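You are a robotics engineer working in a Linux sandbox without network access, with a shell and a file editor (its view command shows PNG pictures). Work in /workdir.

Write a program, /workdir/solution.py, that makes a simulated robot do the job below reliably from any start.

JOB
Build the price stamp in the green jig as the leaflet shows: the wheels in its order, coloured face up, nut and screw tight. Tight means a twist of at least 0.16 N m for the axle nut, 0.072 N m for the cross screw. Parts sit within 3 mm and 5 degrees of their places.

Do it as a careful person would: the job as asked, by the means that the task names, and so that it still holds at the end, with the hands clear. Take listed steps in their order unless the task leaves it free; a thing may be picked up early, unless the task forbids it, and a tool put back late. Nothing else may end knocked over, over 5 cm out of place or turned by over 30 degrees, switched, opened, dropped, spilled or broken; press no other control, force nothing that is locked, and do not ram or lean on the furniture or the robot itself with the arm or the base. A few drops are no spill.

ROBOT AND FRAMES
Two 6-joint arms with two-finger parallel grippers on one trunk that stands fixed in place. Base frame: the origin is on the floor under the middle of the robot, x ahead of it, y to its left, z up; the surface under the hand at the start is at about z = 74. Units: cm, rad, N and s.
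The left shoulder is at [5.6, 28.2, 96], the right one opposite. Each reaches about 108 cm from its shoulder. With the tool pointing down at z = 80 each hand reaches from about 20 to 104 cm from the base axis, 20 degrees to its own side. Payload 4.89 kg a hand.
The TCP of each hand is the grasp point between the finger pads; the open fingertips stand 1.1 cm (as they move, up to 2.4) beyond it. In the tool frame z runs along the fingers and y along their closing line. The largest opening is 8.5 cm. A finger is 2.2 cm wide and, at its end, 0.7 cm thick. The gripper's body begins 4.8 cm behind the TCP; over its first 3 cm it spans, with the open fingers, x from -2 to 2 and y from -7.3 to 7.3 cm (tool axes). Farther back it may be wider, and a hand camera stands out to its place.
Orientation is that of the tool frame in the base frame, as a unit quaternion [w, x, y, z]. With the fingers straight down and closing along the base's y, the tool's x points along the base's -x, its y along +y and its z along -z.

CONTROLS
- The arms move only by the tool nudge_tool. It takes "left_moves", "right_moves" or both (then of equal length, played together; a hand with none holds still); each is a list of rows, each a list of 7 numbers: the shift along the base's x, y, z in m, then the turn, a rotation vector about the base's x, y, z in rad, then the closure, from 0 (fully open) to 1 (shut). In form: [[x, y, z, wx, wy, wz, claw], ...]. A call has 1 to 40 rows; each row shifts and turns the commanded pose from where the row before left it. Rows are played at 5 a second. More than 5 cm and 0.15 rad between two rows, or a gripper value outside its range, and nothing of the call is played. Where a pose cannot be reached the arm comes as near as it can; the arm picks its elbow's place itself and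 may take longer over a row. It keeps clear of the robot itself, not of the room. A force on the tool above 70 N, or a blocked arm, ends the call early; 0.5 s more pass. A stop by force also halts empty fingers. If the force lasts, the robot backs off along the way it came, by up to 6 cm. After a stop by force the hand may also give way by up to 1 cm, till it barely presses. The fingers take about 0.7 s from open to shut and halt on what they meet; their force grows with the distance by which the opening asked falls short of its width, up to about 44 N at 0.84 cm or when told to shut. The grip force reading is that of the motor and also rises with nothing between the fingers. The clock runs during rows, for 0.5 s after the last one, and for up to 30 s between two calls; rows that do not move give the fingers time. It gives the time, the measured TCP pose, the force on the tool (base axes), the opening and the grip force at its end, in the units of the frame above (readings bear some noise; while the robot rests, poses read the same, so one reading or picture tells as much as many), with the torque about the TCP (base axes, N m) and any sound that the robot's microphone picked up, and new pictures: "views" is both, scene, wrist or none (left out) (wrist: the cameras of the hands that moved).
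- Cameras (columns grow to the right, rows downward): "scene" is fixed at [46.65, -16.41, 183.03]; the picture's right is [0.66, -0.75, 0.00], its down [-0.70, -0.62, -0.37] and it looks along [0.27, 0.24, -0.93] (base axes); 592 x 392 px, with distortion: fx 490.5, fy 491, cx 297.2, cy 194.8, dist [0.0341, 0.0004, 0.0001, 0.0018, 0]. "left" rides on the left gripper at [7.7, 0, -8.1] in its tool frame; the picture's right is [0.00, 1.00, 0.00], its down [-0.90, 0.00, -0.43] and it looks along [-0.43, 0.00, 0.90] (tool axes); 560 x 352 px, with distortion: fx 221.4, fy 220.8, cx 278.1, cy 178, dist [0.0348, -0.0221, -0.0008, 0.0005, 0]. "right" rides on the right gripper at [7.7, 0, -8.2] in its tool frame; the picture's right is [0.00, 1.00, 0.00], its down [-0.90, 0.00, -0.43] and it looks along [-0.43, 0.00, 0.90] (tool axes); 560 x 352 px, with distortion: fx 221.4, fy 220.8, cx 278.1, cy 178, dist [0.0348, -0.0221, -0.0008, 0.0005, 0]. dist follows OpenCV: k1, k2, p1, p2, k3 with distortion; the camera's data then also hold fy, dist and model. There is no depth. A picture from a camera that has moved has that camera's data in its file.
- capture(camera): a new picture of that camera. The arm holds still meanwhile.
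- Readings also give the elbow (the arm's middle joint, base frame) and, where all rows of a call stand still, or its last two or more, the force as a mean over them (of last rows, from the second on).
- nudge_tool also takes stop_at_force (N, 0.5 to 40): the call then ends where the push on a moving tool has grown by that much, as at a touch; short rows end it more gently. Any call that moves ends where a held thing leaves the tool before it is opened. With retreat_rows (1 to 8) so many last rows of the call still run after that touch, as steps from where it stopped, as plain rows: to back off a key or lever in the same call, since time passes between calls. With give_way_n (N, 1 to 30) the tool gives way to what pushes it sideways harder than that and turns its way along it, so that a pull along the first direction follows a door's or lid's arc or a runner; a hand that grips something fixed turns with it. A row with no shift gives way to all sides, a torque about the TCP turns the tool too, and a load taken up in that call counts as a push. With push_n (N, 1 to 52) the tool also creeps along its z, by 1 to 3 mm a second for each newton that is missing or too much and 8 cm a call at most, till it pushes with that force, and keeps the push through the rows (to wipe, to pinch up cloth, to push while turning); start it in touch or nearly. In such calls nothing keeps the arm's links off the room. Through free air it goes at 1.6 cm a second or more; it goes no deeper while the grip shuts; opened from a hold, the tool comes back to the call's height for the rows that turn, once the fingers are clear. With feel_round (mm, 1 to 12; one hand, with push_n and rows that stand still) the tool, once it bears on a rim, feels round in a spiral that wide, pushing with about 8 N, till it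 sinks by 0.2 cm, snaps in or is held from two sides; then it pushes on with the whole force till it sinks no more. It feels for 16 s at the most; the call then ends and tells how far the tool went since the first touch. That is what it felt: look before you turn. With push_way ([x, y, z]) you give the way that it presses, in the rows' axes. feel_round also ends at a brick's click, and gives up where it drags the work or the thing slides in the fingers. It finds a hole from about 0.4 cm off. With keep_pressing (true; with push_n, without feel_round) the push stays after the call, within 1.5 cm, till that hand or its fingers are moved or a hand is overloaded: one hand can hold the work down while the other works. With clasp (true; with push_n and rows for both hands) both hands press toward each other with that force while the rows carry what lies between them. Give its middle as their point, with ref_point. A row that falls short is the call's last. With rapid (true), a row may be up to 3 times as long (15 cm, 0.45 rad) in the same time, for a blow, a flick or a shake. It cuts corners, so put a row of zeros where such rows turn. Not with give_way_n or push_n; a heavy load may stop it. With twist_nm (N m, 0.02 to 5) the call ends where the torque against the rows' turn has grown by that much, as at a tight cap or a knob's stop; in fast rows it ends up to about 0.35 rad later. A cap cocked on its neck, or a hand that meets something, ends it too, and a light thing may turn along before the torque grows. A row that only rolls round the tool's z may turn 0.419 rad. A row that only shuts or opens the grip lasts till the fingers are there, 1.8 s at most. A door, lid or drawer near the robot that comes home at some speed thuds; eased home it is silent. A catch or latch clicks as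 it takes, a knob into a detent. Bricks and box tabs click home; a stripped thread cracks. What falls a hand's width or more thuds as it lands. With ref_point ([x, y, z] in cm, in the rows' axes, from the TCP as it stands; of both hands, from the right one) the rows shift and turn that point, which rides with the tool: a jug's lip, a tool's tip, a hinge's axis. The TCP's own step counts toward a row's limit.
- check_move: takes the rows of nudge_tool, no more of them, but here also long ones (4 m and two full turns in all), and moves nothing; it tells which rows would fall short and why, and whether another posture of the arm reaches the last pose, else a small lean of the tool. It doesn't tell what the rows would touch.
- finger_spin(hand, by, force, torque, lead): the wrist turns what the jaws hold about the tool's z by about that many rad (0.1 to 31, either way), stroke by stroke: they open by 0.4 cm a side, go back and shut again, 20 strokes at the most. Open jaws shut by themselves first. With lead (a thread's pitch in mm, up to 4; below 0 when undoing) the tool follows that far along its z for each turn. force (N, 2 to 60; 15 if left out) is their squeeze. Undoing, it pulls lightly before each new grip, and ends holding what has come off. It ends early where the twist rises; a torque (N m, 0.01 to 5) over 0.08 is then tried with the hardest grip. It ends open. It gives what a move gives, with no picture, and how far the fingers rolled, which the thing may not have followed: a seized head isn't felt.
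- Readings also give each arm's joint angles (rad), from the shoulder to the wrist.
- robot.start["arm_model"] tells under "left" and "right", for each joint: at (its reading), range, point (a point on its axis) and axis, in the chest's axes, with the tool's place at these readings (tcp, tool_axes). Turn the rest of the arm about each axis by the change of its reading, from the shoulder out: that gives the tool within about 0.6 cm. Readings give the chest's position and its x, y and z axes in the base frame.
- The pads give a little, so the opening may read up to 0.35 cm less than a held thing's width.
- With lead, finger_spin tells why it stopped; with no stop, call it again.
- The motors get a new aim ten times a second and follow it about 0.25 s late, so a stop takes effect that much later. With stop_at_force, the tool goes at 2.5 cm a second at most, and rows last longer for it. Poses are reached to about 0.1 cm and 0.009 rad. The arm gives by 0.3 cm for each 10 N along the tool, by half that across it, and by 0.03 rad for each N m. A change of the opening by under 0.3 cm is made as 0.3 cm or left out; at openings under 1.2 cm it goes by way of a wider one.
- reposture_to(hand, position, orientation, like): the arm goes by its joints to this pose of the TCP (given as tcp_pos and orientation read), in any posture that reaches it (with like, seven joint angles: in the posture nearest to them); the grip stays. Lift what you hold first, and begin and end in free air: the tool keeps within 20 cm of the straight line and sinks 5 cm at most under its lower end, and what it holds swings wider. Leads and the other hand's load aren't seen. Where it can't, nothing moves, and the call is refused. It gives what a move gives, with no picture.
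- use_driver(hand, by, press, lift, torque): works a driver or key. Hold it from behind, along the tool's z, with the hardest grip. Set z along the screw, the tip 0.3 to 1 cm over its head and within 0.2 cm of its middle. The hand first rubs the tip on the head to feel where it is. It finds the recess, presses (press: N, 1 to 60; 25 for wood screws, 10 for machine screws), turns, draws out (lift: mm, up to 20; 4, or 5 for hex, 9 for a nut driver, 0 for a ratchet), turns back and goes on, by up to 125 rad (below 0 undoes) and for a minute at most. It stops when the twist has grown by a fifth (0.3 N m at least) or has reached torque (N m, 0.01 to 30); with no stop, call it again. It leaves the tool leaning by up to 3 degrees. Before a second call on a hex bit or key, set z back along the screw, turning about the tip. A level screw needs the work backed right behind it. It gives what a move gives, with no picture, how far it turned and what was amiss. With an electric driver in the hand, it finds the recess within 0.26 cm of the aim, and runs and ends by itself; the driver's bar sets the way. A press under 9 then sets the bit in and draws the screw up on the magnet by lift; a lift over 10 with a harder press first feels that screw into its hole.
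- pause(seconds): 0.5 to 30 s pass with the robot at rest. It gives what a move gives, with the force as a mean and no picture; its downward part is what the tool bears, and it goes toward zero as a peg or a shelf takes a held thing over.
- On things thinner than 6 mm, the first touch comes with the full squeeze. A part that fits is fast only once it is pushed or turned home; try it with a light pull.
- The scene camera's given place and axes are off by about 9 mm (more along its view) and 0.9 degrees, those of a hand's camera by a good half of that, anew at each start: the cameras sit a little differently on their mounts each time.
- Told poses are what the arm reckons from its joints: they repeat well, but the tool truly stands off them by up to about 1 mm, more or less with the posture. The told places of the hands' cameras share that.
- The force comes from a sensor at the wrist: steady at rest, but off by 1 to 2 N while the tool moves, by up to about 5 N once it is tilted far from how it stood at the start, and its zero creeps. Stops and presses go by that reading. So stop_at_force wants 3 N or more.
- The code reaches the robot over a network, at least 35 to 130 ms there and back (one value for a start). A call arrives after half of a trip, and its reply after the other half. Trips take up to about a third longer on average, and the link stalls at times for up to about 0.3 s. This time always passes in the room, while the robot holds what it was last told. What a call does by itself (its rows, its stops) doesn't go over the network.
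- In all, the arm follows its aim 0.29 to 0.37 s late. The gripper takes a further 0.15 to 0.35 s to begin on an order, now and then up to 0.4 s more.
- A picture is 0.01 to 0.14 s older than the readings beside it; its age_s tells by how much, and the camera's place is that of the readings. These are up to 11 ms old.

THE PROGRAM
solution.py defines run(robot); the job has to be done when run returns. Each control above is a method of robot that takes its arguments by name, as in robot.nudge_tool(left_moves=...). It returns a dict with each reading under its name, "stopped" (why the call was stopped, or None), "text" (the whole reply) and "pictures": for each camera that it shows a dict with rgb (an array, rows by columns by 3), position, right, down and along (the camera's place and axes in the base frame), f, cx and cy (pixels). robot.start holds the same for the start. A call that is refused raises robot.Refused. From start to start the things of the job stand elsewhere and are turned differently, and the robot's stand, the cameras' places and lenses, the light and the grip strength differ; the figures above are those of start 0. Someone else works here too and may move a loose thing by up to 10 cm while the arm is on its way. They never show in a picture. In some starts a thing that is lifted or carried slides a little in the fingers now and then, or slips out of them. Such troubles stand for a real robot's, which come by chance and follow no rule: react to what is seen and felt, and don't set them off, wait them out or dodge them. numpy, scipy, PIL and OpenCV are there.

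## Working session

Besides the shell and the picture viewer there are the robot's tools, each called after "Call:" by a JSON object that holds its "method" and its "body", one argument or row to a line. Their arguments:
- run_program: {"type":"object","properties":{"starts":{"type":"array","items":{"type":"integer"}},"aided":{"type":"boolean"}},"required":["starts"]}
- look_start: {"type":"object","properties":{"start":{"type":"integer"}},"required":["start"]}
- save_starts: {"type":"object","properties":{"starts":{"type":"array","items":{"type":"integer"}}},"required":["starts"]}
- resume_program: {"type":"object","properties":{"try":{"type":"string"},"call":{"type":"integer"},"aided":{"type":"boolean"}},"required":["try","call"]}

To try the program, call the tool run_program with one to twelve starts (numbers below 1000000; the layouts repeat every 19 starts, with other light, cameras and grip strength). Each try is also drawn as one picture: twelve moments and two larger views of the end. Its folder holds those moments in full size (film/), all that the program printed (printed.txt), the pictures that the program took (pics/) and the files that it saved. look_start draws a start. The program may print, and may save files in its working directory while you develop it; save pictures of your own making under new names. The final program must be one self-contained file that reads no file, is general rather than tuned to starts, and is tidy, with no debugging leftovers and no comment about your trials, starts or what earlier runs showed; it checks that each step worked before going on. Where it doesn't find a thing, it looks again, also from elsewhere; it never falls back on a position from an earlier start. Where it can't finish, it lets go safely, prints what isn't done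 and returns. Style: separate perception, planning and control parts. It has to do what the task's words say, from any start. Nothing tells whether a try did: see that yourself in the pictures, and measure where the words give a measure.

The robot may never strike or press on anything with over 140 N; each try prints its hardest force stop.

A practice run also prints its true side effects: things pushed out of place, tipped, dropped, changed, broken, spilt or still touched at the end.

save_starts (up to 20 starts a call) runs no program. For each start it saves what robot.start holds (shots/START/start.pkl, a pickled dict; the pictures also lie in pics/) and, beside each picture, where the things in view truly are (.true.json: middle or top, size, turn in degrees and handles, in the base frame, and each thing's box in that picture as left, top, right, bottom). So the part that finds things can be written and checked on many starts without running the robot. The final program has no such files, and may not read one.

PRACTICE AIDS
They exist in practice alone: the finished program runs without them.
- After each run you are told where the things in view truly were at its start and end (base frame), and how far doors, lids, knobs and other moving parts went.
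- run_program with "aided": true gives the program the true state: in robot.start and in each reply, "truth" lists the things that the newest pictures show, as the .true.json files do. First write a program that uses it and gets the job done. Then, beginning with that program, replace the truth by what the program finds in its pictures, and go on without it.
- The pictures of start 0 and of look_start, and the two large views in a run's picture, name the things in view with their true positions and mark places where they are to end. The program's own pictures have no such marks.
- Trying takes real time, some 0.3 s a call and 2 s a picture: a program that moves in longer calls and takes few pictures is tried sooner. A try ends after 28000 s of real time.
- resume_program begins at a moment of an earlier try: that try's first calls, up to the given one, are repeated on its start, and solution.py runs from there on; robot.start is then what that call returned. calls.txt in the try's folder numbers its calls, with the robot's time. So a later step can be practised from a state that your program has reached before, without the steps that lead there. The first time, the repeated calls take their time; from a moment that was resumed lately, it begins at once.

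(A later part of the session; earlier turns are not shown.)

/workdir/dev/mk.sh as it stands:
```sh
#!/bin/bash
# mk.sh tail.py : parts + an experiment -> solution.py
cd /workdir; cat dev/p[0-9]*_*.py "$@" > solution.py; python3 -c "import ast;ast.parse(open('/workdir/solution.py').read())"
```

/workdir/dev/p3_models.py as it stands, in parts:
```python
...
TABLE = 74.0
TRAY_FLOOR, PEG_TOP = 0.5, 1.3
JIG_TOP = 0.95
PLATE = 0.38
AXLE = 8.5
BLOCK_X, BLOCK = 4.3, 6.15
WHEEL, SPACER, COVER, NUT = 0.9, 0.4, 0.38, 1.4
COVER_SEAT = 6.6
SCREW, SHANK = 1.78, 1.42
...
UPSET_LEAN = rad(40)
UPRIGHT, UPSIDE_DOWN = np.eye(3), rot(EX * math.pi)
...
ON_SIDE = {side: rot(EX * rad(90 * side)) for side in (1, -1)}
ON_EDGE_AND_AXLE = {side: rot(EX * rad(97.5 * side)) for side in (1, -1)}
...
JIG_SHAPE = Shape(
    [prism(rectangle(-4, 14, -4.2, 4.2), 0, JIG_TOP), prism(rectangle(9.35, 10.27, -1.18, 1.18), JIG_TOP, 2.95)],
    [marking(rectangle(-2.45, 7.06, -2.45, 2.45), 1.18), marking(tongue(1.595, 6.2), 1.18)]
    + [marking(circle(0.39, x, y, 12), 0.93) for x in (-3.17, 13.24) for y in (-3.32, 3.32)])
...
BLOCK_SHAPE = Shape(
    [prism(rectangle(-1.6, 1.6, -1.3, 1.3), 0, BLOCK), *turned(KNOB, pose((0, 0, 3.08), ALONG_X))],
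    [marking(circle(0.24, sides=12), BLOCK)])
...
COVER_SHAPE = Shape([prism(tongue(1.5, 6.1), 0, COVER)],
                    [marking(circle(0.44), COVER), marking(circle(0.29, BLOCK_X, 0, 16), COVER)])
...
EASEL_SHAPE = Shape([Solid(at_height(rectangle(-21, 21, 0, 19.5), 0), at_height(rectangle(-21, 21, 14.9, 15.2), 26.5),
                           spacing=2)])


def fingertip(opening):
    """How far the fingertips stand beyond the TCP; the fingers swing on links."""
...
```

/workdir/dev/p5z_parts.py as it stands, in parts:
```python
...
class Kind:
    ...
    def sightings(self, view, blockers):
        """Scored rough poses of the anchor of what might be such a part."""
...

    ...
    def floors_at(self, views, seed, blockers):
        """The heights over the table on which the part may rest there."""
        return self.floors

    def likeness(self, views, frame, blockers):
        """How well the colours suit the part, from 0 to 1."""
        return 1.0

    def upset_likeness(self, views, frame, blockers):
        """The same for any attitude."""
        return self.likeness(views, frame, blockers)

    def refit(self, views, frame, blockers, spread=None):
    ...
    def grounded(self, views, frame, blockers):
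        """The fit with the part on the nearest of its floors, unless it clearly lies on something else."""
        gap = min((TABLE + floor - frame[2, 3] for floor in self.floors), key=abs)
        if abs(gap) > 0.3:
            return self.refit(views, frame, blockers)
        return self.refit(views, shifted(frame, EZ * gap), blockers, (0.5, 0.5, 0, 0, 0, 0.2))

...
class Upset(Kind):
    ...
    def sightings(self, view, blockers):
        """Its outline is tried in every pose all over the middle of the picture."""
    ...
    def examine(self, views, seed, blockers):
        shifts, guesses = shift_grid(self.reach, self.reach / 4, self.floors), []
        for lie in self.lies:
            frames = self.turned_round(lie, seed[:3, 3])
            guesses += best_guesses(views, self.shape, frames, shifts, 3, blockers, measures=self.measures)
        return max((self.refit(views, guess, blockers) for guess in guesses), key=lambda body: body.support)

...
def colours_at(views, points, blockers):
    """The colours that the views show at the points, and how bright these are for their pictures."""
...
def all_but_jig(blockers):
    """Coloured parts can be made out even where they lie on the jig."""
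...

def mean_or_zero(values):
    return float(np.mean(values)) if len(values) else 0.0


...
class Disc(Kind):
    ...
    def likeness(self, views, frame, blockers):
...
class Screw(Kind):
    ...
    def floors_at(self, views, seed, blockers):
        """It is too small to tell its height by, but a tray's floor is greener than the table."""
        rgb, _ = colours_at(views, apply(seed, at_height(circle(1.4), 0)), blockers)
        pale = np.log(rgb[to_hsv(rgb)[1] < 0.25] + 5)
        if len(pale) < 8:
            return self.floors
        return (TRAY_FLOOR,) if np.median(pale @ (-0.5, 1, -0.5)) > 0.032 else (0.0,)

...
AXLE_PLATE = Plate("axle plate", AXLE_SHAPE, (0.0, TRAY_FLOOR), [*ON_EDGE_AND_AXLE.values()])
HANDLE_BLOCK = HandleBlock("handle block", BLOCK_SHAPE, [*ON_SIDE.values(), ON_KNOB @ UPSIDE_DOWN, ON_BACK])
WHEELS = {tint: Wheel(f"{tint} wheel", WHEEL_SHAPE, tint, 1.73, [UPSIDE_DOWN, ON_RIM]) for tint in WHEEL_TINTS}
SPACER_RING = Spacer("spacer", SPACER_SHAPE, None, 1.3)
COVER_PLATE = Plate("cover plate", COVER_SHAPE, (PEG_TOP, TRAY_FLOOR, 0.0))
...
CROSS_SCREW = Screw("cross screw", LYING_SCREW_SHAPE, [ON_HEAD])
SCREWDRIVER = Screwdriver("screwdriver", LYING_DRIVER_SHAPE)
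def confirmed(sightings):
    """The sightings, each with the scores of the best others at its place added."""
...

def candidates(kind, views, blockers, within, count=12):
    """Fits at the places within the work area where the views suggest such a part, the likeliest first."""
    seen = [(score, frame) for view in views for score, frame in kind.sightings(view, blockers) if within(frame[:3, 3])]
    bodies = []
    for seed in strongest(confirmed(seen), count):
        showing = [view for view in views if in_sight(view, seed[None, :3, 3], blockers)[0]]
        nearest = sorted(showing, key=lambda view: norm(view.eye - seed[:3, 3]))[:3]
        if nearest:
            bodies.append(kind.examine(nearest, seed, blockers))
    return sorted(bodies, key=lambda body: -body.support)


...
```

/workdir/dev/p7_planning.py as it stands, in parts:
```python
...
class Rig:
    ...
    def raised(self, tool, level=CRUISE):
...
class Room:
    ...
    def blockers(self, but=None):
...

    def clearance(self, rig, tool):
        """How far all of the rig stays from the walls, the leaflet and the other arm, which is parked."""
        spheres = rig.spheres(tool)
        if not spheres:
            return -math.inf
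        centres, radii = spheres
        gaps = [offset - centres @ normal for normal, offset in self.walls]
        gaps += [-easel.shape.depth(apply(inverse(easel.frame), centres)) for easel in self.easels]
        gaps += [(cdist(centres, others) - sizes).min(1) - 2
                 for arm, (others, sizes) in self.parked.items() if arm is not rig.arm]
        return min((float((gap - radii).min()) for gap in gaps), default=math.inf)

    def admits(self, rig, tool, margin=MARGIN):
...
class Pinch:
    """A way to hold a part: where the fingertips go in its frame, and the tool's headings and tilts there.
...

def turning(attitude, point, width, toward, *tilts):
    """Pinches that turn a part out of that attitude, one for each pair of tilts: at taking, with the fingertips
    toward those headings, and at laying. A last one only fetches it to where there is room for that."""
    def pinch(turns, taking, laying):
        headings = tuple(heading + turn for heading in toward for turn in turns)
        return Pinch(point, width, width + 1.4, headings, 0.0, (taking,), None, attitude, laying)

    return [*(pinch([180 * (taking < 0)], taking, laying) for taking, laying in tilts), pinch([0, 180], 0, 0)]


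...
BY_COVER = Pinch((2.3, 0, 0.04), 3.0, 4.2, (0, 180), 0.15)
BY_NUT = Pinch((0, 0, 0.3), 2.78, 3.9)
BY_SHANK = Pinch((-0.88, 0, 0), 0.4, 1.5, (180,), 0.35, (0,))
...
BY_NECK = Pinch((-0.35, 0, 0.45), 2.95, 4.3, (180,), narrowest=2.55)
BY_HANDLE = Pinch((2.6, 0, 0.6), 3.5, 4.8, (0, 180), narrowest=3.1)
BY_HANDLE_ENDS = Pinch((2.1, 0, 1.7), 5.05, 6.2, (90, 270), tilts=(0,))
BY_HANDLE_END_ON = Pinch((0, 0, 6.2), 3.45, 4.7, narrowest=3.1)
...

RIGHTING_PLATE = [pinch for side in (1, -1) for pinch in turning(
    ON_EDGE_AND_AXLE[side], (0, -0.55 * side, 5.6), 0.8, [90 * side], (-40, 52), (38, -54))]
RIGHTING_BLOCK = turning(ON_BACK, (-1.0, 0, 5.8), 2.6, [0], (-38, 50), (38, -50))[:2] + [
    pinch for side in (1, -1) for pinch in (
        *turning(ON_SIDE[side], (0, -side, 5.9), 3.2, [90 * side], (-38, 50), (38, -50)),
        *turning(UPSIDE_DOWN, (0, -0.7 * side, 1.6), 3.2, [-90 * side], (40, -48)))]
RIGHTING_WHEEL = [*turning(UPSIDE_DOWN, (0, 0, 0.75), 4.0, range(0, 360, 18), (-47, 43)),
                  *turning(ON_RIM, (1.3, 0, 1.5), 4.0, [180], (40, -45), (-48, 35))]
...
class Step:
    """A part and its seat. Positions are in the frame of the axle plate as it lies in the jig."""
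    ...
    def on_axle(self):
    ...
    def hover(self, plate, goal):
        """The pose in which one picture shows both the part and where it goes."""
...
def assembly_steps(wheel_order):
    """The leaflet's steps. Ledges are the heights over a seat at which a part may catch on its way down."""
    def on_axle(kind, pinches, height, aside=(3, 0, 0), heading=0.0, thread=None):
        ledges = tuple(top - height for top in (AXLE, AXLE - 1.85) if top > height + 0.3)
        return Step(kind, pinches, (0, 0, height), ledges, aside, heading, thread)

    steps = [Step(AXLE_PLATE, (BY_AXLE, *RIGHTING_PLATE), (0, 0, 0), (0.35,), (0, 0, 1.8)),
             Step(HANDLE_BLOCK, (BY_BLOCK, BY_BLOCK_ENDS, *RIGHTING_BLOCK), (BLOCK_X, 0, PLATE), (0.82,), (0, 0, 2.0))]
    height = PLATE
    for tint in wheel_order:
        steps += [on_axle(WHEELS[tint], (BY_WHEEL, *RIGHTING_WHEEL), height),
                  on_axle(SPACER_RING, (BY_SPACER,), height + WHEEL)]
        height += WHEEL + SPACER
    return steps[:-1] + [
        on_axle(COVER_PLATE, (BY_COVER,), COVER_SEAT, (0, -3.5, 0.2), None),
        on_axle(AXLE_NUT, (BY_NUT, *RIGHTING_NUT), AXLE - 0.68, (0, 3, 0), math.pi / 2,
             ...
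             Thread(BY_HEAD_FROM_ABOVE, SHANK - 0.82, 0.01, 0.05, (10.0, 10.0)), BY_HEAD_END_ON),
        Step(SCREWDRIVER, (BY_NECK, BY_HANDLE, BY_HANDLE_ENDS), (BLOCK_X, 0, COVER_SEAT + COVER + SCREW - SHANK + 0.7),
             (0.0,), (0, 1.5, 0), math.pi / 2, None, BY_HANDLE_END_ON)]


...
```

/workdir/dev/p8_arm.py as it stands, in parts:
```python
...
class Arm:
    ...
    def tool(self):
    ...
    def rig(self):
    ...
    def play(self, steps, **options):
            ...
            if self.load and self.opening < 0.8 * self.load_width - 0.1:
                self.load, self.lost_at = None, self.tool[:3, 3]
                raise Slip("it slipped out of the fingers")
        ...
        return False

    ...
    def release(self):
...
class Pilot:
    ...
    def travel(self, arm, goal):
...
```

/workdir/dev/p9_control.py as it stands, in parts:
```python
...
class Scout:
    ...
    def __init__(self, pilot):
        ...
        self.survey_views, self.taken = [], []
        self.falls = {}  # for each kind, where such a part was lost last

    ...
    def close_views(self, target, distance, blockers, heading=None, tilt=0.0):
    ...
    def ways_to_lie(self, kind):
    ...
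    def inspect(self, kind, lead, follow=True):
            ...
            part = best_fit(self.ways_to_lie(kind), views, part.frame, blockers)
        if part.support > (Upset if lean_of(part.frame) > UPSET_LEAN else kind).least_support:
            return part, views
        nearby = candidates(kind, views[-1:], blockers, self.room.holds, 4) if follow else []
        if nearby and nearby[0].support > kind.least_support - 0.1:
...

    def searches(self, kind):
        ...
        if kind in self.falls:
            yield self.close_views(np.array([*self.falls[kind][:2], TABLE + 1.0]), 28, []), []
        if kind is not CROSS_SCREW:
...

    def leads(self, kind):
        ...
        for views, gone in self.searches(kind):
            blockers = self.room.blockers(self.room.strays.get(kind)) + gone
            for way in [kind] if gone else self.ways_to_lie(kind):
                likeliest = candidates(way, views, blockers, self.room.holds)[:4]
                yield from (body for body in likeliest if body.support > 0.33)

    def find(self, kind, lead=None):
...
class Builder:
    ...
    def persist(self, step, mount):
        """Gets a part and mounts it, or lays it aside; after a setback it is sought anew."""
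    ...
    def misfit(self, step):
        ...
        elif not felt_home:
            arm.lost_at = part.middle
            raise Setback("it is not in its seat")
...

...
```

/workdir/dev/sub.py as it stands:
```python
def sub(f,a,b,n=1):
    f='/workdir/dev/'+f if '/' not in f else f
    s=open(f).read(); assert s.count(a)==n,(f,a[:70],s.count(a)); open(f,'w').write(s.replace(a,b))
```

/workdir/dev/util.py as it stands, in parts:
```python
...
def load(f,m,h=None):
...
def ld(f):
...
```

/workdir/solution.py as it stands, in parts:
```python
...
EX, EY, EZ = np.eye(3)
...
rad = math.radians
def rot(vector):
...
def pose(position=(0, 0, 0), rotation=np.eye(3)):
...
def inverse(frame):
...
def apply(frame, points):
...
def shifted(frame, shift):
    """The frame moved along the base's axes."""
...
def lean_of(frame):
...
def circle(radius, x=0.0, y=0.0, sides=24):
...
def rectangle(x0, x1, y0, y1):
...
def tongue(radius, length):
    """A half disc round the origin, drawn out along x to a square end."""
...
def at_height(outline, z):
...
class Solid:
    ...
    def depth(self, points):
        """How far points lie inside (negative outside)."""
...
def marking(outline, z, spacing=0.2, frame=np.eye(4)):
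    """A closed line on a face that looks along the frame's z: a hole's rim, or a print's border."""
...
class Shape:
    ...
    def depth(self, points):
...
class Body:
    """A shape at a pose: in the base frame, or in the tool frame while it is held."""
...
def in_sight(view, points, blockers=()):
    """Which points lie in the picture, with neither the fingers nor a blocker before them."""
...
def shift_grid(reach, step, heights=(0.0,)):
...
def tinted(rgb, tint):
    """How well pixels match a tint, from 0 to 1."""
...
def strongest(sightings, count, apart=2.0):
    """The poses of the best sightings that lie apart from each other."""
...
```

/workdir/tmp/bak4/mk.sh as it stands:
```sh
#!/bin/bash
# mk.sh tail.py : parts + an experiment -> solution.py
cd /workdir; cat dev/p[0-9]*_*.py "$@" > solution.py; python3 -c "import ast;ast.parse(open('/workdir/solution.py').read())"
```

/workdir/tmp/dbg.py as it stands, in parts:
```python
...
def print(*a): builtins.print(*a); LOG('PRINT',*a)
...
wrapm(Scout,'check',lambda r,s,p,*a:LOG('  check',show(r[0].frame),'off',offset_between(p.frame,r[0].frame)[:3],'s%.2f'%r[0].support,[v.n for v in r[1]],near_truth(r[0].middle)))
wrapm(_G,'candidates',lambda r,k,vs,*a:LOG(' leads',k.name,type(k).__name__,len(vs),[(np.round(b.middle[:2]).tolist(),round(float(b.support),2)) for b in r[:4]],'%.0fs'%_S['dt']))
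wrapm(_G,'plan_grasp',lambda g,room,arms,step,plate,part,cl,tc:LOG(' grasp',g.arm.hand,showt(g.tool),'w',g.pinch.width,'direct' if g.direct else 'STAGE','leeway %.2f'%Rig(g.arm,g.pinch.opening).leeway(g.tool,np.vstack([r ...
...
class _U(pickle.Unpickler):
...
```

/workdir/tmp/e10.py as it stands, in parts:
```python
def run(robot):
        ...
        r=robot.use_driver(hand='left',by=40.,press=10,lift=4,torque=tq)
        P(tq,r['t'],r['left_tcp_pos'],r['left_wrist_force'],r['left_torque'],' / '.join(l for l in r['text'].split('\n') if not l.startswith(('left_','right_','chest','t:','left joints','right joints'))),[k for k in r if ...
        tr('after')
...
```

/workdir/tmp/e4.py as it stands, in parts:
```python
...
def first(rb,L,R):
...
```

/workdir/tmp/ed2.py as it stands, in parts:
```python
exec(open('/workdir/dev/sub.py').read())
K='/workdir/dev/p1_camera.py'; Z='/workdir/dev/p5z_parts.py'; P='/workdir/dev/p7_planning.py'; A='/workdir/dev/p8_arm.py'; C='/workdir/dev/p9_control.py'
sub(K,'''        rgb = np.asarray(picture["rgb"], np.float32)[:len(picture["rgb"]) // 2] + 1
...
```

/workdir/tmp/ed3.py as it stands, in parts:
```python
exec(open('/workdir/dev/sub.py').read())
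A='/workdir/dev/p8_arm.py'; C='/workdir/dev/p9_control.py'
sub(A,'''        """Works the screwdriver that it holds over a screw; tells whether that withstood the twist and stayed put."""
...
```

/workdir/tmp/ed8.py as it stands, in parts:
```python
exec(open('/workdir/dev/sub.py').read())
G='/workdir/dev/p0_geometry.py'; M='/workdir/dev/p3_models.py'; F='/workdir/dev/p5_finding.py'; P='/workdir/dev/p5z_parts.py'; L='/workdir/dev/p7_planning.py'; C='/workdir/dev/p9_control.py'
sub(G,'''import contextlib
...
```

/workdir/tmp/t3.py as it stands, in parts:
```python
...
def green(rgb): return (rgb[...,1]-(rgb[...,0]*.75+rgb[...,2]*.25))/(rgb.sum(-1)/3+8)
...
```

View /workdir/tmp/a.png

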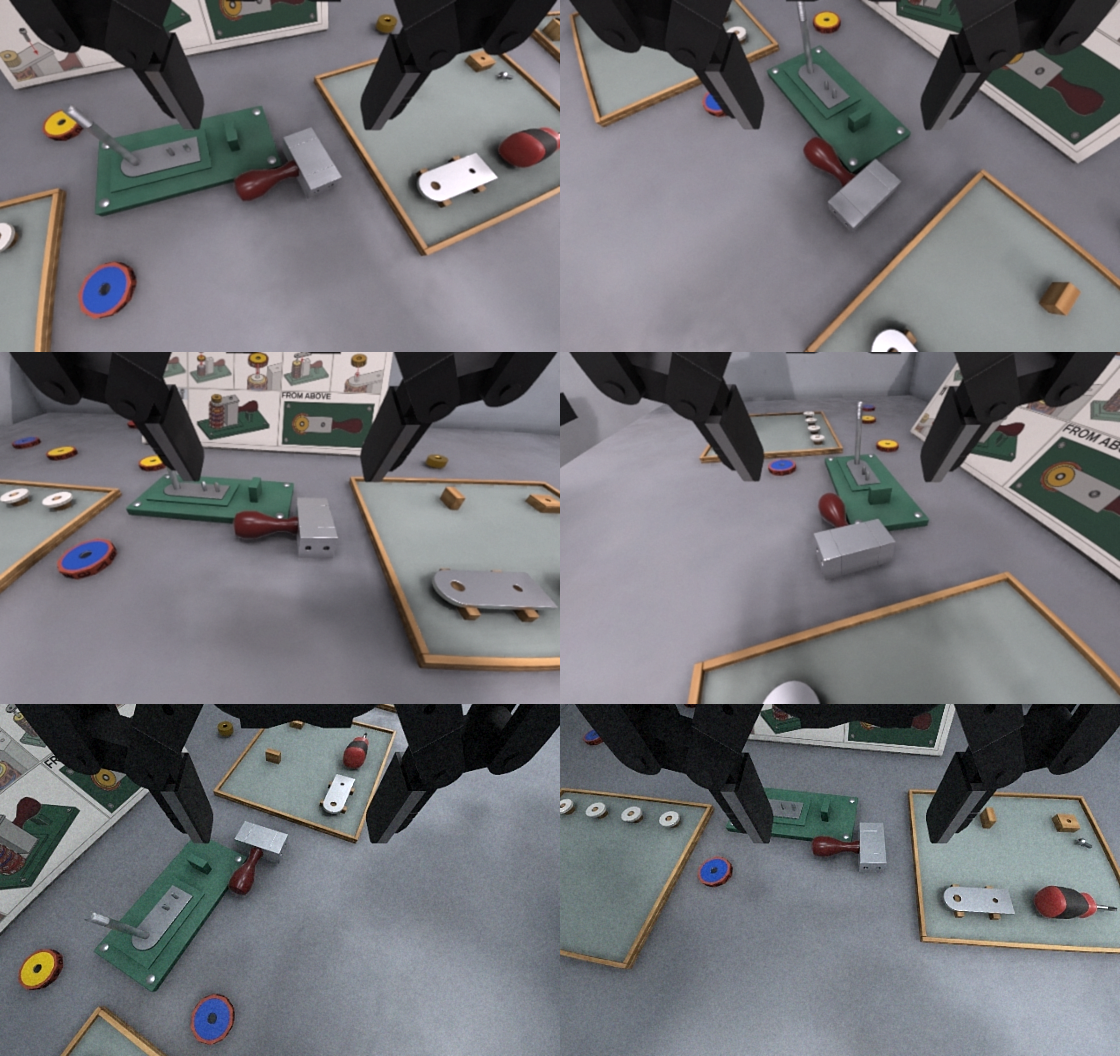

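View /workdir/tmp/b.png

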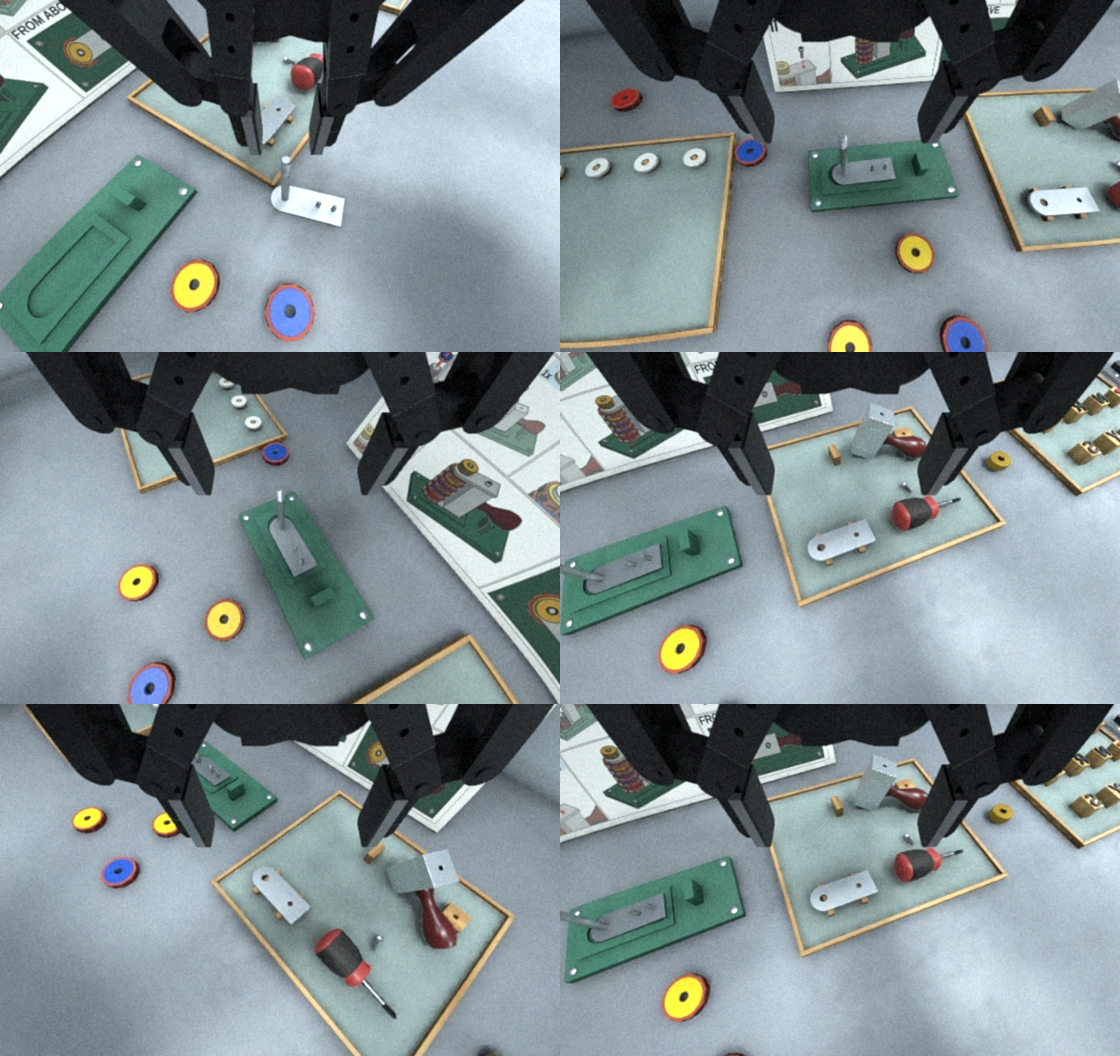

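```bash
cd /workdir; cat > tmp/t91.py <<'E'
import glob,re,numpy as np
n=0
for f in sorted(glob.glob('/workdir/runs/0[34]*/log.txt')):
    L=open(f).read().split('\n')
    jig=None
    for i,l in enumerate(L):
        m=re.search(r'jig \[ *([\d.-]+) +([\d.-]+)',l)
        if m and jig is None: jig=np.array([float(m.group(1)),float(m.group(2))])
        m=re.search(r'PRINT ([a-z ]+): (it slipped|it is not)',l)
        if m and jig is not None:
            prev=[x for x in L[max(0,i-12):i] if ' grasp ' in x]
            ctx=[x.split()[2] for x in L[max(0,i-6):i] if len(x.split())>2 and x.split()[2] in('held','goal','lay','shut','lower','stamp')]
            land=None
            for x in L[i+1:i+60]:
                if ' grasp ' in x or 'PRINT' in x: break
                t=re.search(r'true ([a-z ]+) \[([\d.-]+), ([\d.-]+), ([\d.-]+)\] y([\d.-]+) l(\d+)',x)
                if t and ' seen ' in x: land=t
            if land:
                p=np.array([float(land.group(2)),float(land.group(3))])-jig
                print(f[14:27],'%-13s'%m.group(1),ctx[-1:] ,'jig xy (%.1f %.1f)'%(-p[1],p[0]),'z',land.group(4),'l',land.group(6),land.group(1), '<<<' if -7<-p[1]<17 and abs(p[0])<7 else '')
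            else: print(f[14:27],m.group(1),'?')
E
python3 tmp/t91.py
```

```text
031_start47/l axle plate    ['shut'] jig xy (9.6 8.1) z 78.2 l 0 axle plate 
031_start54/l cross screw   ['shut'] jig xy (30.4 -7.4) z 74.8 l 80 cross screw 
031_start56/l cross screw   ['shut'] jig xy (49.7 10.1) z 74.3 l 80 cross screw 
036_start58/l blue wheel    ['shut'] jig xy (6.0 -15.2) z 74.4 l 0 type wheel 
036_start58/l blue wheel    ['shut'] jig xy (5.6 -12.7) z 74.4 l 0 type wheel 
036_start58/l blue wheel    ['shut'] jig xy (5.6 -12.7) z 74.4 l 0 type wheel 
036_start60/l yellow wheel  ['shut'] jig xy (4.7 -7.4) z 74.4 l 0 type wheel 
036_start61/l cross screw   ['lay'] jig xy (20.5 2.0) z 74.8 l 80 cross screw 
036_start61/l screwdriver   ['held'] jig xy (37.1 -8.1) z 76.1 l 22 stubby screwdriver 
036_start63/l screwdriver   ['shut'] jig xy (10.8 -21.2) z 75.0 l 154 stubby screwdriver 
036_start64/l cross screw   ['shut'] jig xy (11.2 -13.0) z 74.3 l 80 cross screw 
036_start65/l cross screw   ['shut'] jig xy (23.8 -4.3) z 74.8 l 80 cross screw 
036_start65/l cross screw   ['shut'] jig xy (23.6 -4.2) z 74.8 l 80 cross screw 
036_start67/l cross screw   ['shut'] jig xy (32.8 -8.3) z 74.8 l 80 cross screw 
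036_start68/l cross screw   ['shut'] jig xy (-1.5 -17.2) z 74.3 l 80 cross screw 
036_start68/l cross screw   ['shut'] jig xy (-1.6 -17.2) z 74.3 l 80 cross screw 
036_start69/l handle block  ['shut'] jig xy (40.8 -9.5) z 76.1 l 0 stubby screwdriver 
040_start69/l handle block  ['lay'] jig xy (23.2 -16.9) z 75.4 l 90 handle block 
041_start71/l axle plate    ['shut'] jig xy (34.4 -10.1) z 78.7 l 0 axle plate 
041_start71/l red wheel     ['shut'] jig xy (-1.5 -14.4) z 74.4 l 0 type wheel 
041_start71/l cover plate   ['lower'] jig xy (4.7 -11.4) z 74.2 l 180 cover plate 
041_start72/l blue wheel    ['lay'] jig xy (-16.3 -2.0) z 74.9 l 0 type wheel 
041_start72/l cover plate   ['shut'] jig xy (24.3 -7.6) z 75.5 l 0 cover plate 
041_start73/l yellow wheel  ['lay'] jig xy (5.2 -16.0) z 74.4 l 0 type wheel 
041_start73/l cross screw   ['shut'] jig xy (30.4 -7.5) z 74.8 l 80 cross screw 
041_start77/l cross screw   ['shut'] jig xy (45.9 -15.5) z 74.3 l 80 cross screw 
041_start81/l axle nut      ['shut'] jig xy (6.0 -17.1) z 74.7 l 0 axle nut 
041_start81/l screwdriver   ['shut'] jig xy (15.0 -5.5) z 75.4 l 78 stubby screwdriver <<<
043_start85/l red wheel     ['shut'] jig xy (-6.7 -0.1) z 74.4 l 0 type wheel <<<
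043_start85/l red wheel     ['shut'] jig xy (-6.8 -0.2) z 74.4 l 0 type wheel <<<
043_start85/l cover plate   ['shut'] jig xy (13.9 -8.3) z 74.2 l 0 cover plate 
043_start92/l cross screw   ['shut'] jig xy (23.2 -8.3) z 74.8 l 80 cross screw 
045_start102/ handle block  ['shut'] jig xy (16.8 -19.8) z 76.5 l 18 handle block 
045_start103/ cross screw   ['shut'] jig xy (24.0 -4.1) z 74.8 l 80 cross screw 
045_start104/ cross screw   ['shut'] jig xy (3.7 -16.4) z 74.3 l 80 cross screw 
045_start97/l cross screw   ['lay'] jig xy (27.6 19.1) z 74.3 l 79 cross screw 
045_start98/l screwdriver   ['held'] jig xy (39.3 -6.4) z 76.1 l 0 stubby screwdriver 
045_start99/l yellow wheel  ['shut'] jig xy (6.1 -12.9) z 74.4 l 0 type wheel 
045_start99/l screwdriver   ['shut'] jig xy (-0.6 -18.5) z 75.4 l 78 stubby screwdriver 
```

```bash
cd /workdir; rm -rf tmp/bak4; cp -r dev tmp/bak4; cp solution.py tmp/solution_046.py; python3 - <<'E'
exec(open('/workdir/dev/sub.py').read())
f='p5z_parts.py'
sub(f,'''        """The heights over the table on which the part may rest there."""
        return self.floors
''','''        """The heights over the table on which the part may rest there."""
        return (*self.floors, *shelves_at(seed[:3, 3], blockers))
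''')
sub(f,'''        gap = min((TABLE + floor - frame[2, 3] for floor in self.floors), key=abs)
''','''        floors = (*self.floors, *shelves_at(frame[:3, 3], blockers))
        gap = min((TABLE + floor - frame[2, 3] for floor in floors), key=abs)
''')
sub(f,'''        shifts, guesses = shift_grid(self.reach, self.reach / 4, self.floors), []
''','''        shifts, guesses = shift_grid(self.reach, self.reach / 4, self.floors_at(views, seed, blockers)), []
''')
sub(f,'''def mean_or_zero(values):''','''def shelves_at(place, blockers):
    """The heights over the table of the jig's and the stamp's flat tops at that place, or just beside it."""
    heights = []
    for body in blockers:
        x, y, _ = apply(inverse(body.frame), place)
        if body.shape in SHELVES and lean_of(body.frame) < 0.05 and body.shape.solids[0].depth((x, y, 0.2)) > -1.2:
            heights += [body.frame[2, 3] + top - TABLE for top in SHELVES[body.shape]]
    return heights


def mean_or_zero(values):''')
sub(f,'''    def upset_likeness(self, views, frame, blockers):
        rgb, _ = colours_at(views, apply(frame, np.linspace(0, AXLE, 18)[:, None] * EZ), blockers)
''','''    def likeness(self, views, frame, blockers):
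        """The jig's empty pocket has the same outline, but is green."""
        rgb, _ = colours_at(views, apply(frame, at_height(circle(1) * (3, 1) + (2.3, 0), PLATE)), blockers)
        return min(1.0, 1.5 - 1.5 * mean_or_zero(tinted(rgb, "green")))

    def upset_likeness(self, views, frame, blockers):
        rgb, _ = colours_at(views, apply(frame, np.linspace(0, AXLE, 18)[:, None] * EZ), blockers)
''')
sub(f,'''        if len(pale) < 8:
            return self.floors
''','''        if len(pale) < 8:
            return super().floors_at(views, seed, blockers)
''')
sub(f,'''def candidates(kind, views, blockers, within, count=12):
    """Fits at the places within the work area where the views suggest such a part, the likeliest first."""
    seen = [(score, frame) for view in views for score, frame in kind.sightings(view, blockers) if within(frame[:3, 3])]
    bodies = []
    for seed in strongest(confirmed(seen), count):
        showing = [view for view in views if in_sight(view, seed[None, :3, 3], blockers)[0]]
''','''def candidates(kind, views, blockers, within, count=12, fall=None):
    """Fits at the places within the work area where the views suggest such a part, the likeliest first.
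    One that has fallen from a pose is also sought straight below that, and on the jig."""
    masks, seeds = (blockers, []) if fall is None else (all_but_jig(blockers), [kind.seed(fall)])
    seen = [(score, frame) for view in views for score, frame in kind.sightings(view, masks) if within(frame[:3, 3])]
    bodies = []
    for seed in seeds + strongest(confirmed(seen), count):
        spots = seed[:3, 3] + np.outer([0, *np.add(shelves_at(seed[:3, 3], blockers), 0.2)], EZ)
        showing = [view for view in views if in_sight(view, spots, blockers).any()]
''')
f='p3_models.py'
sub(f,'''JIG_TOP = 0.95
''','''JIG_TOP, POCKET_RIM = 0.95, 1.18
''')
sub(f,'''[marking(rectangle(-2.45, 7.06, -2.45, 2.45), 1.18), marking(tongue(1.595, 6.2), 1.18)]''','''[marking(rectangle(-2.45, 7.06, -2.45, 2.45), POCKET_RIM), marking(tongue(1.595, 6.2), POCKET_RIM)]''')
sub(f,'''                           spacing=2)])
''','''                           spacing=2)])
# The flat tops on which a part may come to rest after a fall
SHELVES = {JIG_SHAPE: (JIG_TOP, POCKET_RIM), BLOCK_SHAPE: (BLOCK,), COVER_SHAPE: (COVER,)}
''')
f='p8_arm.py'
sub(f,'''self.load, self.lost_at = None, self.tool[:3, 3]''','''self.load, self.lost_at = None, self.tool @ self.load.frame''')
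f='p9_control.py'
sub(f,'''self.falls = {}  # for each kind, where such a part was lost last''','''self.falls = {}  # for each kind, the pose in which such a part was lost last''')
sub(f,'''            yield self.close_views(np.array([*self.falls[kind][:2], TABLE + 1.0]), 28, []), []''','''            yield self.close_views(kind.seed(self.falls[kind])[:3, 3] + EZ, 28, []), []''')
sub(f,'''            blockers = self.room.blockers(self.room.strays.get(kind)) + gone
            for way in [kind] if gone else self.ways_to_lie(kind):
                likeliest = candidates(way, views, blockers, self.room.holds)[:4]
                yield from (body for body in likeliest if body.support > 0.33)
''','''            blockers = self.room.blockers(self.room.strays.get(kind)) + gone
            for way in [kind] if gone else self.ways_to_lie(kind):
                likeliest = candidates(way, views, blockers, self.room.holds, fall=self.falls.get(kind))[:4]
                yield from (body for body in likeliest if body.support > 0.33)
''')
sub(f,'''        if part.support > (Upset if lean_of(part.frame) > UPSET_LEAN else kind).least_support:
            return part, views
''','''        if part.support > (Upset if lean_of(part.frame) > UPSET_LEAN else kind).least_support:
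            return None if self.room.in_stamp(part.middle) else (part, views)
''')
sub(f,'''arm.lost_at = part.middle''','''arm.lost_at = part.frame''',2)
f='p7_planning.py'
sub(f,'''    def clearance(self, rig, tool):''','''    def in_stamp(self, point):
        """Whether a part that is already fitted is at that point."""
        return any(body.shape.depth(apply(inverse(body.frame), point)) > 0.1 for body in self.stamp)

    def clearance(self, rig, tool):''')
sub(f,'''BY_NUT = ''','''BY_COVER_ENDS = [*(Pinch((x, 0, 0.04), 3.0, 4.2, (0, 180), 0.15) for x in (0.3, 4.9)),
                 Pinch((2.3, 0, 0.04), 7.6, 8.5, (90, 270), 0.15)]
BY_NUT = ''')
sub(f,'''on_axle(COVER_PLATE, (BY_COVER,), COVER_SEAT''','''on_axle(COVER_PLATE, (BY_COVER, *BY_COVER_ENDS), COVER_SEAT''')
sub(f,'''BY_HANDLE = Pinch((2.6, 0, 0.6), 3.5, 4.8, (0, 180), narrowest=3.1)
''','''BY_HANDLE = [Pinch((2.6, 0, height), 3.5, 4.8, (0, 180), narrowest=3.1) for height in (0.6, 1.3)]
''')
sub(f,'''        Step(SCREWDRIVER, (BY_NECK, BY_HANDLE, BY_HANDLE_ENDS), (BLOCK_X, 0, COVER_SEAT + COVER + SCREW - SHANK + 0.7),
             (0.0,), (0, 1.5, 0), math.pi / 2, None, BY_HANDLE_END_ON)]''','''        Step(SCREWDRIVER, (BY_NECK, *BY_HANDLE, BY_HANDLE_ENDS), (BLOCK_X, 0, COVER_SEAT + COVER + SCREW - SHANK + 0.7),
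             (0.0,), (0, 1.5, 0), math.pi / 2, None, BY_HANDLE_END_ON)]''')
sub(f,'''def turning(attitude, point, width, toward, *tilts):
    """Pinches that turn a part out of that attitude, one for each pair of tilts: at taking, with the fingertips
    toward those headings, and at laying. A last one only fetches it to where there is room for that."""
    def pinch(turns, taking, laying):
        headings = tuple(heading + turn for heading in toward for turn in turns)
        return Pinch(point, width, width + 1.4, headings, 0.0, (taking,), None, attitude, laying)

    return [*(pinch([180 * (taking < 0)], taking, laying) for taking, laying in tilts), pinch([0, 180], 0, 0)]
''','''def fetching(attitude, width, toward, *points):
    """Pinches that only fetch a part in that attitude to where there is room to turn it."""
    headings = tuple(heading + turn for heading in toward for turn in (0, 180))
    return [Pinch(point, width, width + 1.4, headings, 0.0, (0,), None, attitude, 0) for point in points]


def turning(attitude, point, width, toward, *tilts):
    """Pinches that turn a part out of that attitude, one for each pair of tilts: at taking, with the fingertips
    toward those headings, and at laying. A last one fetches it."""
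    return [Pinch(point, width, width + 1.4, tuple(heading + 180 * (taking < 0) for heading in toward),
                  0.0, (taking,), None, attitude, laying)
            for taking, laying in tilts] + fetching(attitude, width, toward, point)
''')
sub(f,'''RIGHTING_PLATE = [pinch for side in (1, -1) for pinch in turning(
    ON_EDGE_AND_AXLE[side], (0, -0.55 * side, 5.6), 0.8, [90 * side], (-40, 52), (38, -54))]
''','''RIGHTING_PLATE = [pinch for side in (1, -1) for pinch in (
    *turning(ON_EDGE_AND_AXLE[side], (0, -0.55 * side, 5.6), 0.8, [90 * side], (-40, 52), (38, -54)),
    *fetching(ON_EDGE_AND_AXLE[side], 0.8, [90], (0, -0.4 * side, 2.5), (0, -0.4 * side, 7.4)))]
''')
sub(f,'''        *turning(UPSIDE_DOWN, (0, -0.7 * side, 1.6), 3.2, [-90 * side], (40, -48)))]
''','''        *fetching(ON_SIDE[side], 3.2, [90], (0, 0, 5.3), (0, 0, 0.85)),
        *fetching(ON_SIDE[side], BLOCK, [0], (0, 0, BLOCK / 2)),
        *turning(UPSIDE_DOWN, (0, -0.7 * side, 1.6), 3.2, [-90 * side], (40, -48)))]
''')
E
cat > tmp/drop.py <<'E'


# ---- drop practice (not part of the final program)
import os, glob, random
PLANS={'A':[('axle plate',5,1),('handle block',5,0)],
       'B':[('axle plate',0,1),('handle block',8,0)],
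       'C':[('axle plate',0,1),('handle block',0,1),(2,3,1),(3,3,1),(4,2,1),(5,2,0)],
       'D':[('axle plate',0,1),('handle block',0,1),('cover plate',5,0),('axle nut',4,0)],
       'E':[('axle plate',0,1),('handle block',0,1),('screwdriver',3,0),('cross screw',5,0)]}
def _assemble(b):
    key=np.round(b.left.robot.start['left_tcp_pos']+b.left.robot.start['right_tcp_pos'],2).tolist()
    name,plan=WHO[str(key)]
    rng=random.Random(name*100+SEED)
    LOG('PLAN',name,plan)
    def dropper(step,arm):
        for _ in range(50):
            if step.end_on: hover=arm.tool.copy(); at_hover=False
            else: hover=step.hover(b.plate,step.goal(b.plate,arm.load.frame)); at_hover=rng.random()<0.25
            goal=hover
            if not at_hover:
                x,y=rng.uniform(-6.5,16.5),rng.uniform(-6.5,4)
                goal=pose(hover[:3,3],rot(EZ*rad(rng.uniform(-40,40)))@hover[:3,:3])
                mid=Body(arm.load.shape,goal@arm.load.frame).middle
                goal=shifted(goal,(apply(b.room.jig.frame,(x,y,0))-mid)*(1,1,0)-EZ*10)
                goal=arm.rig.raised(goal)
            if b.room.admits(arm.rig,goal): break
        b.pilot.travel(arm,goal)
        lost=arm.tool@arm.load.frame
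        LOG('DROP',step.kind.name,'hover' if at_hover else '',apply(inverse(b.room.jig.frame),Body(arm.load.shape,lost).middle))
        arm.release()
        b.scout.falls[step.kind]=lost
    steps=list(b.steps)
    for what,n,fit_it in PLANS[plan]:
        step=steps[what] if isinstance(what,int) else next(s for s in steps if s.kind.name==what)
        b.steps=steps[steps.index(step):]
        try:
            for k in range(n): b.persist(step,dropper)
            b.persist(step,b.mount if fit_it else None)
            LOG('DONE',step.kind.name)
        except Setback as e:
            print('FAIL',step.kind.name,e)
            if fit_it and step.kind in (AXLE_PLATE,HANDLE_BLOCK): return
            b.unchecked=None
Builder.assemble=_assemble
E
ls shots | sort -n | tr '\n' ' '; dev/mk.sh; awk 'length>120' solution.py
```

```text
0 1 2 3 4 5 6 7 8 9 10 11 12 13 14 15 16 17 18 
```

```bash
cd /workdir; cat > tmp/who.py <<'E'
import pickle,sys,numpy as np
seed=int(sys.argv[1]); W={}
for a in sys.argv[2:]:
    n,p=int(a[:-1]),a[-1]
    s=pickle.load(open(f'/workdir/shots/{n}/start.pkl','rb'))
    W[str(np.round(list(s['left_tcp_pos'])+list(s['right_tcp_pos']),2).tolist())]=(n,p)
assert len(W)==len(sys.argv)-2
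open('/workdir/tmp/who_.py','w').write('\nSEED=%d\nWHO=%r\n'%(seed,W))
E
python3 tmp/who.py 1 0A 1A 2B 3B 4C 5C 6C 7D 8D 9D 10E 11E; sed -i "s/key=np.round(b.left.robot.start\['left_tcp_pos'\]+b.left.robot.start\['right_tcp_pos'\],2)/key=np.round(list(b.left.robot.start['left_tcp_pos'])+list(b.left.robot.start['right_tcp_pos']),2)/" tmp/drop.py
sed -i "s/wrapm(_G,'candidates',lambda r,k,vs,\*a:/wrapm(_G,'candidates',lambda r,k,vs,*a,**kw:/" tmp/dbg.py
dev/mk.sh tmp/dbg.py tmp/drop.py tmp/who_.py; cat tmp/who_.py | cut -c1-200
export OMP_NUM_THREADS=1 OPENBLAS_NUM_THREADS=1
sed -n 1,9p tmp/t50.py > tmp/t92.py; cat >> tmp/t92.py <<'E'
import time
# smoke test of the changed search on old views
run='/workdir/runs/045_start97'
b=_U(open(run+'/ck0587.pkl','rb')).load()
vs=[ld(run+'/w%04d.pkl'%n) for n in (634,636)] if os.path.exists(run+'/w0634.pkl') else [ld(f) for f in sorted(glob.glob(run+'/w063*.pkl'))[:2]]
fall=b.room.jig.frame@pose((3,0,9))
for k in (CROSS_SCREW,CROSS_SCREW.upset,AXLE_PLATE,AXLE_PLATE.upset,COVER_PLATE,WHEELS['red'],HANDLE_BLOCK,SCREWDRIVER,SPACER_RING):
    t=time.time(); r=candidates(k,vs,b.room.blockers(),b.room.holds,fall=fall)
    print(k.name,[(np.round(x.middle,1).tolist(),round(float(x.support),2),b.room.in_stamp(x.middle)) for x in r[:3]],'%.1f'%(time.time()-t))
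print(shelves_at(fall[:3,3],b.room.blockers()))
E
python3 tmp/t92.py
```

```text
SEED=1
WHO={'[55.93, 27.18, 99.41, 68.66, -19.85, 98.95]': (0, 'A'), '[57.38, 34.86, 103.88, 68.02, -24.52, 104.3]': (1, 'A'), '[46.95, 37.37, 107.94, 55.12, -10.17, 107.13]': (2, 'B'), '[68.85, 41.33, 102.4
cross screw [([88.7, -14.1, 74.4], 0.73, False), ([72.8, -17.5, 74.9], 0.06, False), ([62.1, -26.4, 74.9], 0.04, False)] 2.4
cross screw [([76.6, -13.2, 75.5], 0.34, False), ([74.2, 3.4, 74.3], 0.34, False), ([76.2, -11.2, 74.9], 0.2, False)] 8.8
axle plate [([76.2, -42.5, 79.4], 0.54, False), ([76.7, -44.0, 78.3], 0.49, False), ([70.1, 8.0, 86.4], 0.41, False)] 2.5
axle plate [([73.8, -21.9, 75.5], 0.52, False), ([72.6, -16.2, 75.2], 0.5, False), ([71.6, -11.2, 75.5], 0.43, False)] 23.4
cover plate [([76.1, -42.7, 75.0], 0.53, False), ([70.1, 8.5, 82.3], 0.51, False), ([76.2, -41.6, 75.1], 0.45, False)] 2.2
red wheel [([68.9, 9.7, 74.4], 0.0, False)] 0.3
handle block [([57.5, -22.2, 76.0], 0.79, False)] 0.6
screwdriver [([60.8, -28.2, 76.0], 0.73, False), ([69.7, 11.9, 75.9], 0.0, True), ([68.7, 5.7, 76.6], 0.0, False)] 1.2
spacer [([63.7, -32.9, 75.5], 0.03, False), ([62.2, -11.5, 75.6], 0.02, False), ([77.5, -26.8, 73.7], 0.02, False)] 0.9
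[np.float64(0.9452837128469724), np.float64(1.1752837128469764), np.float64(7.495283712845392), np.float64(7.945283712845381)]
```

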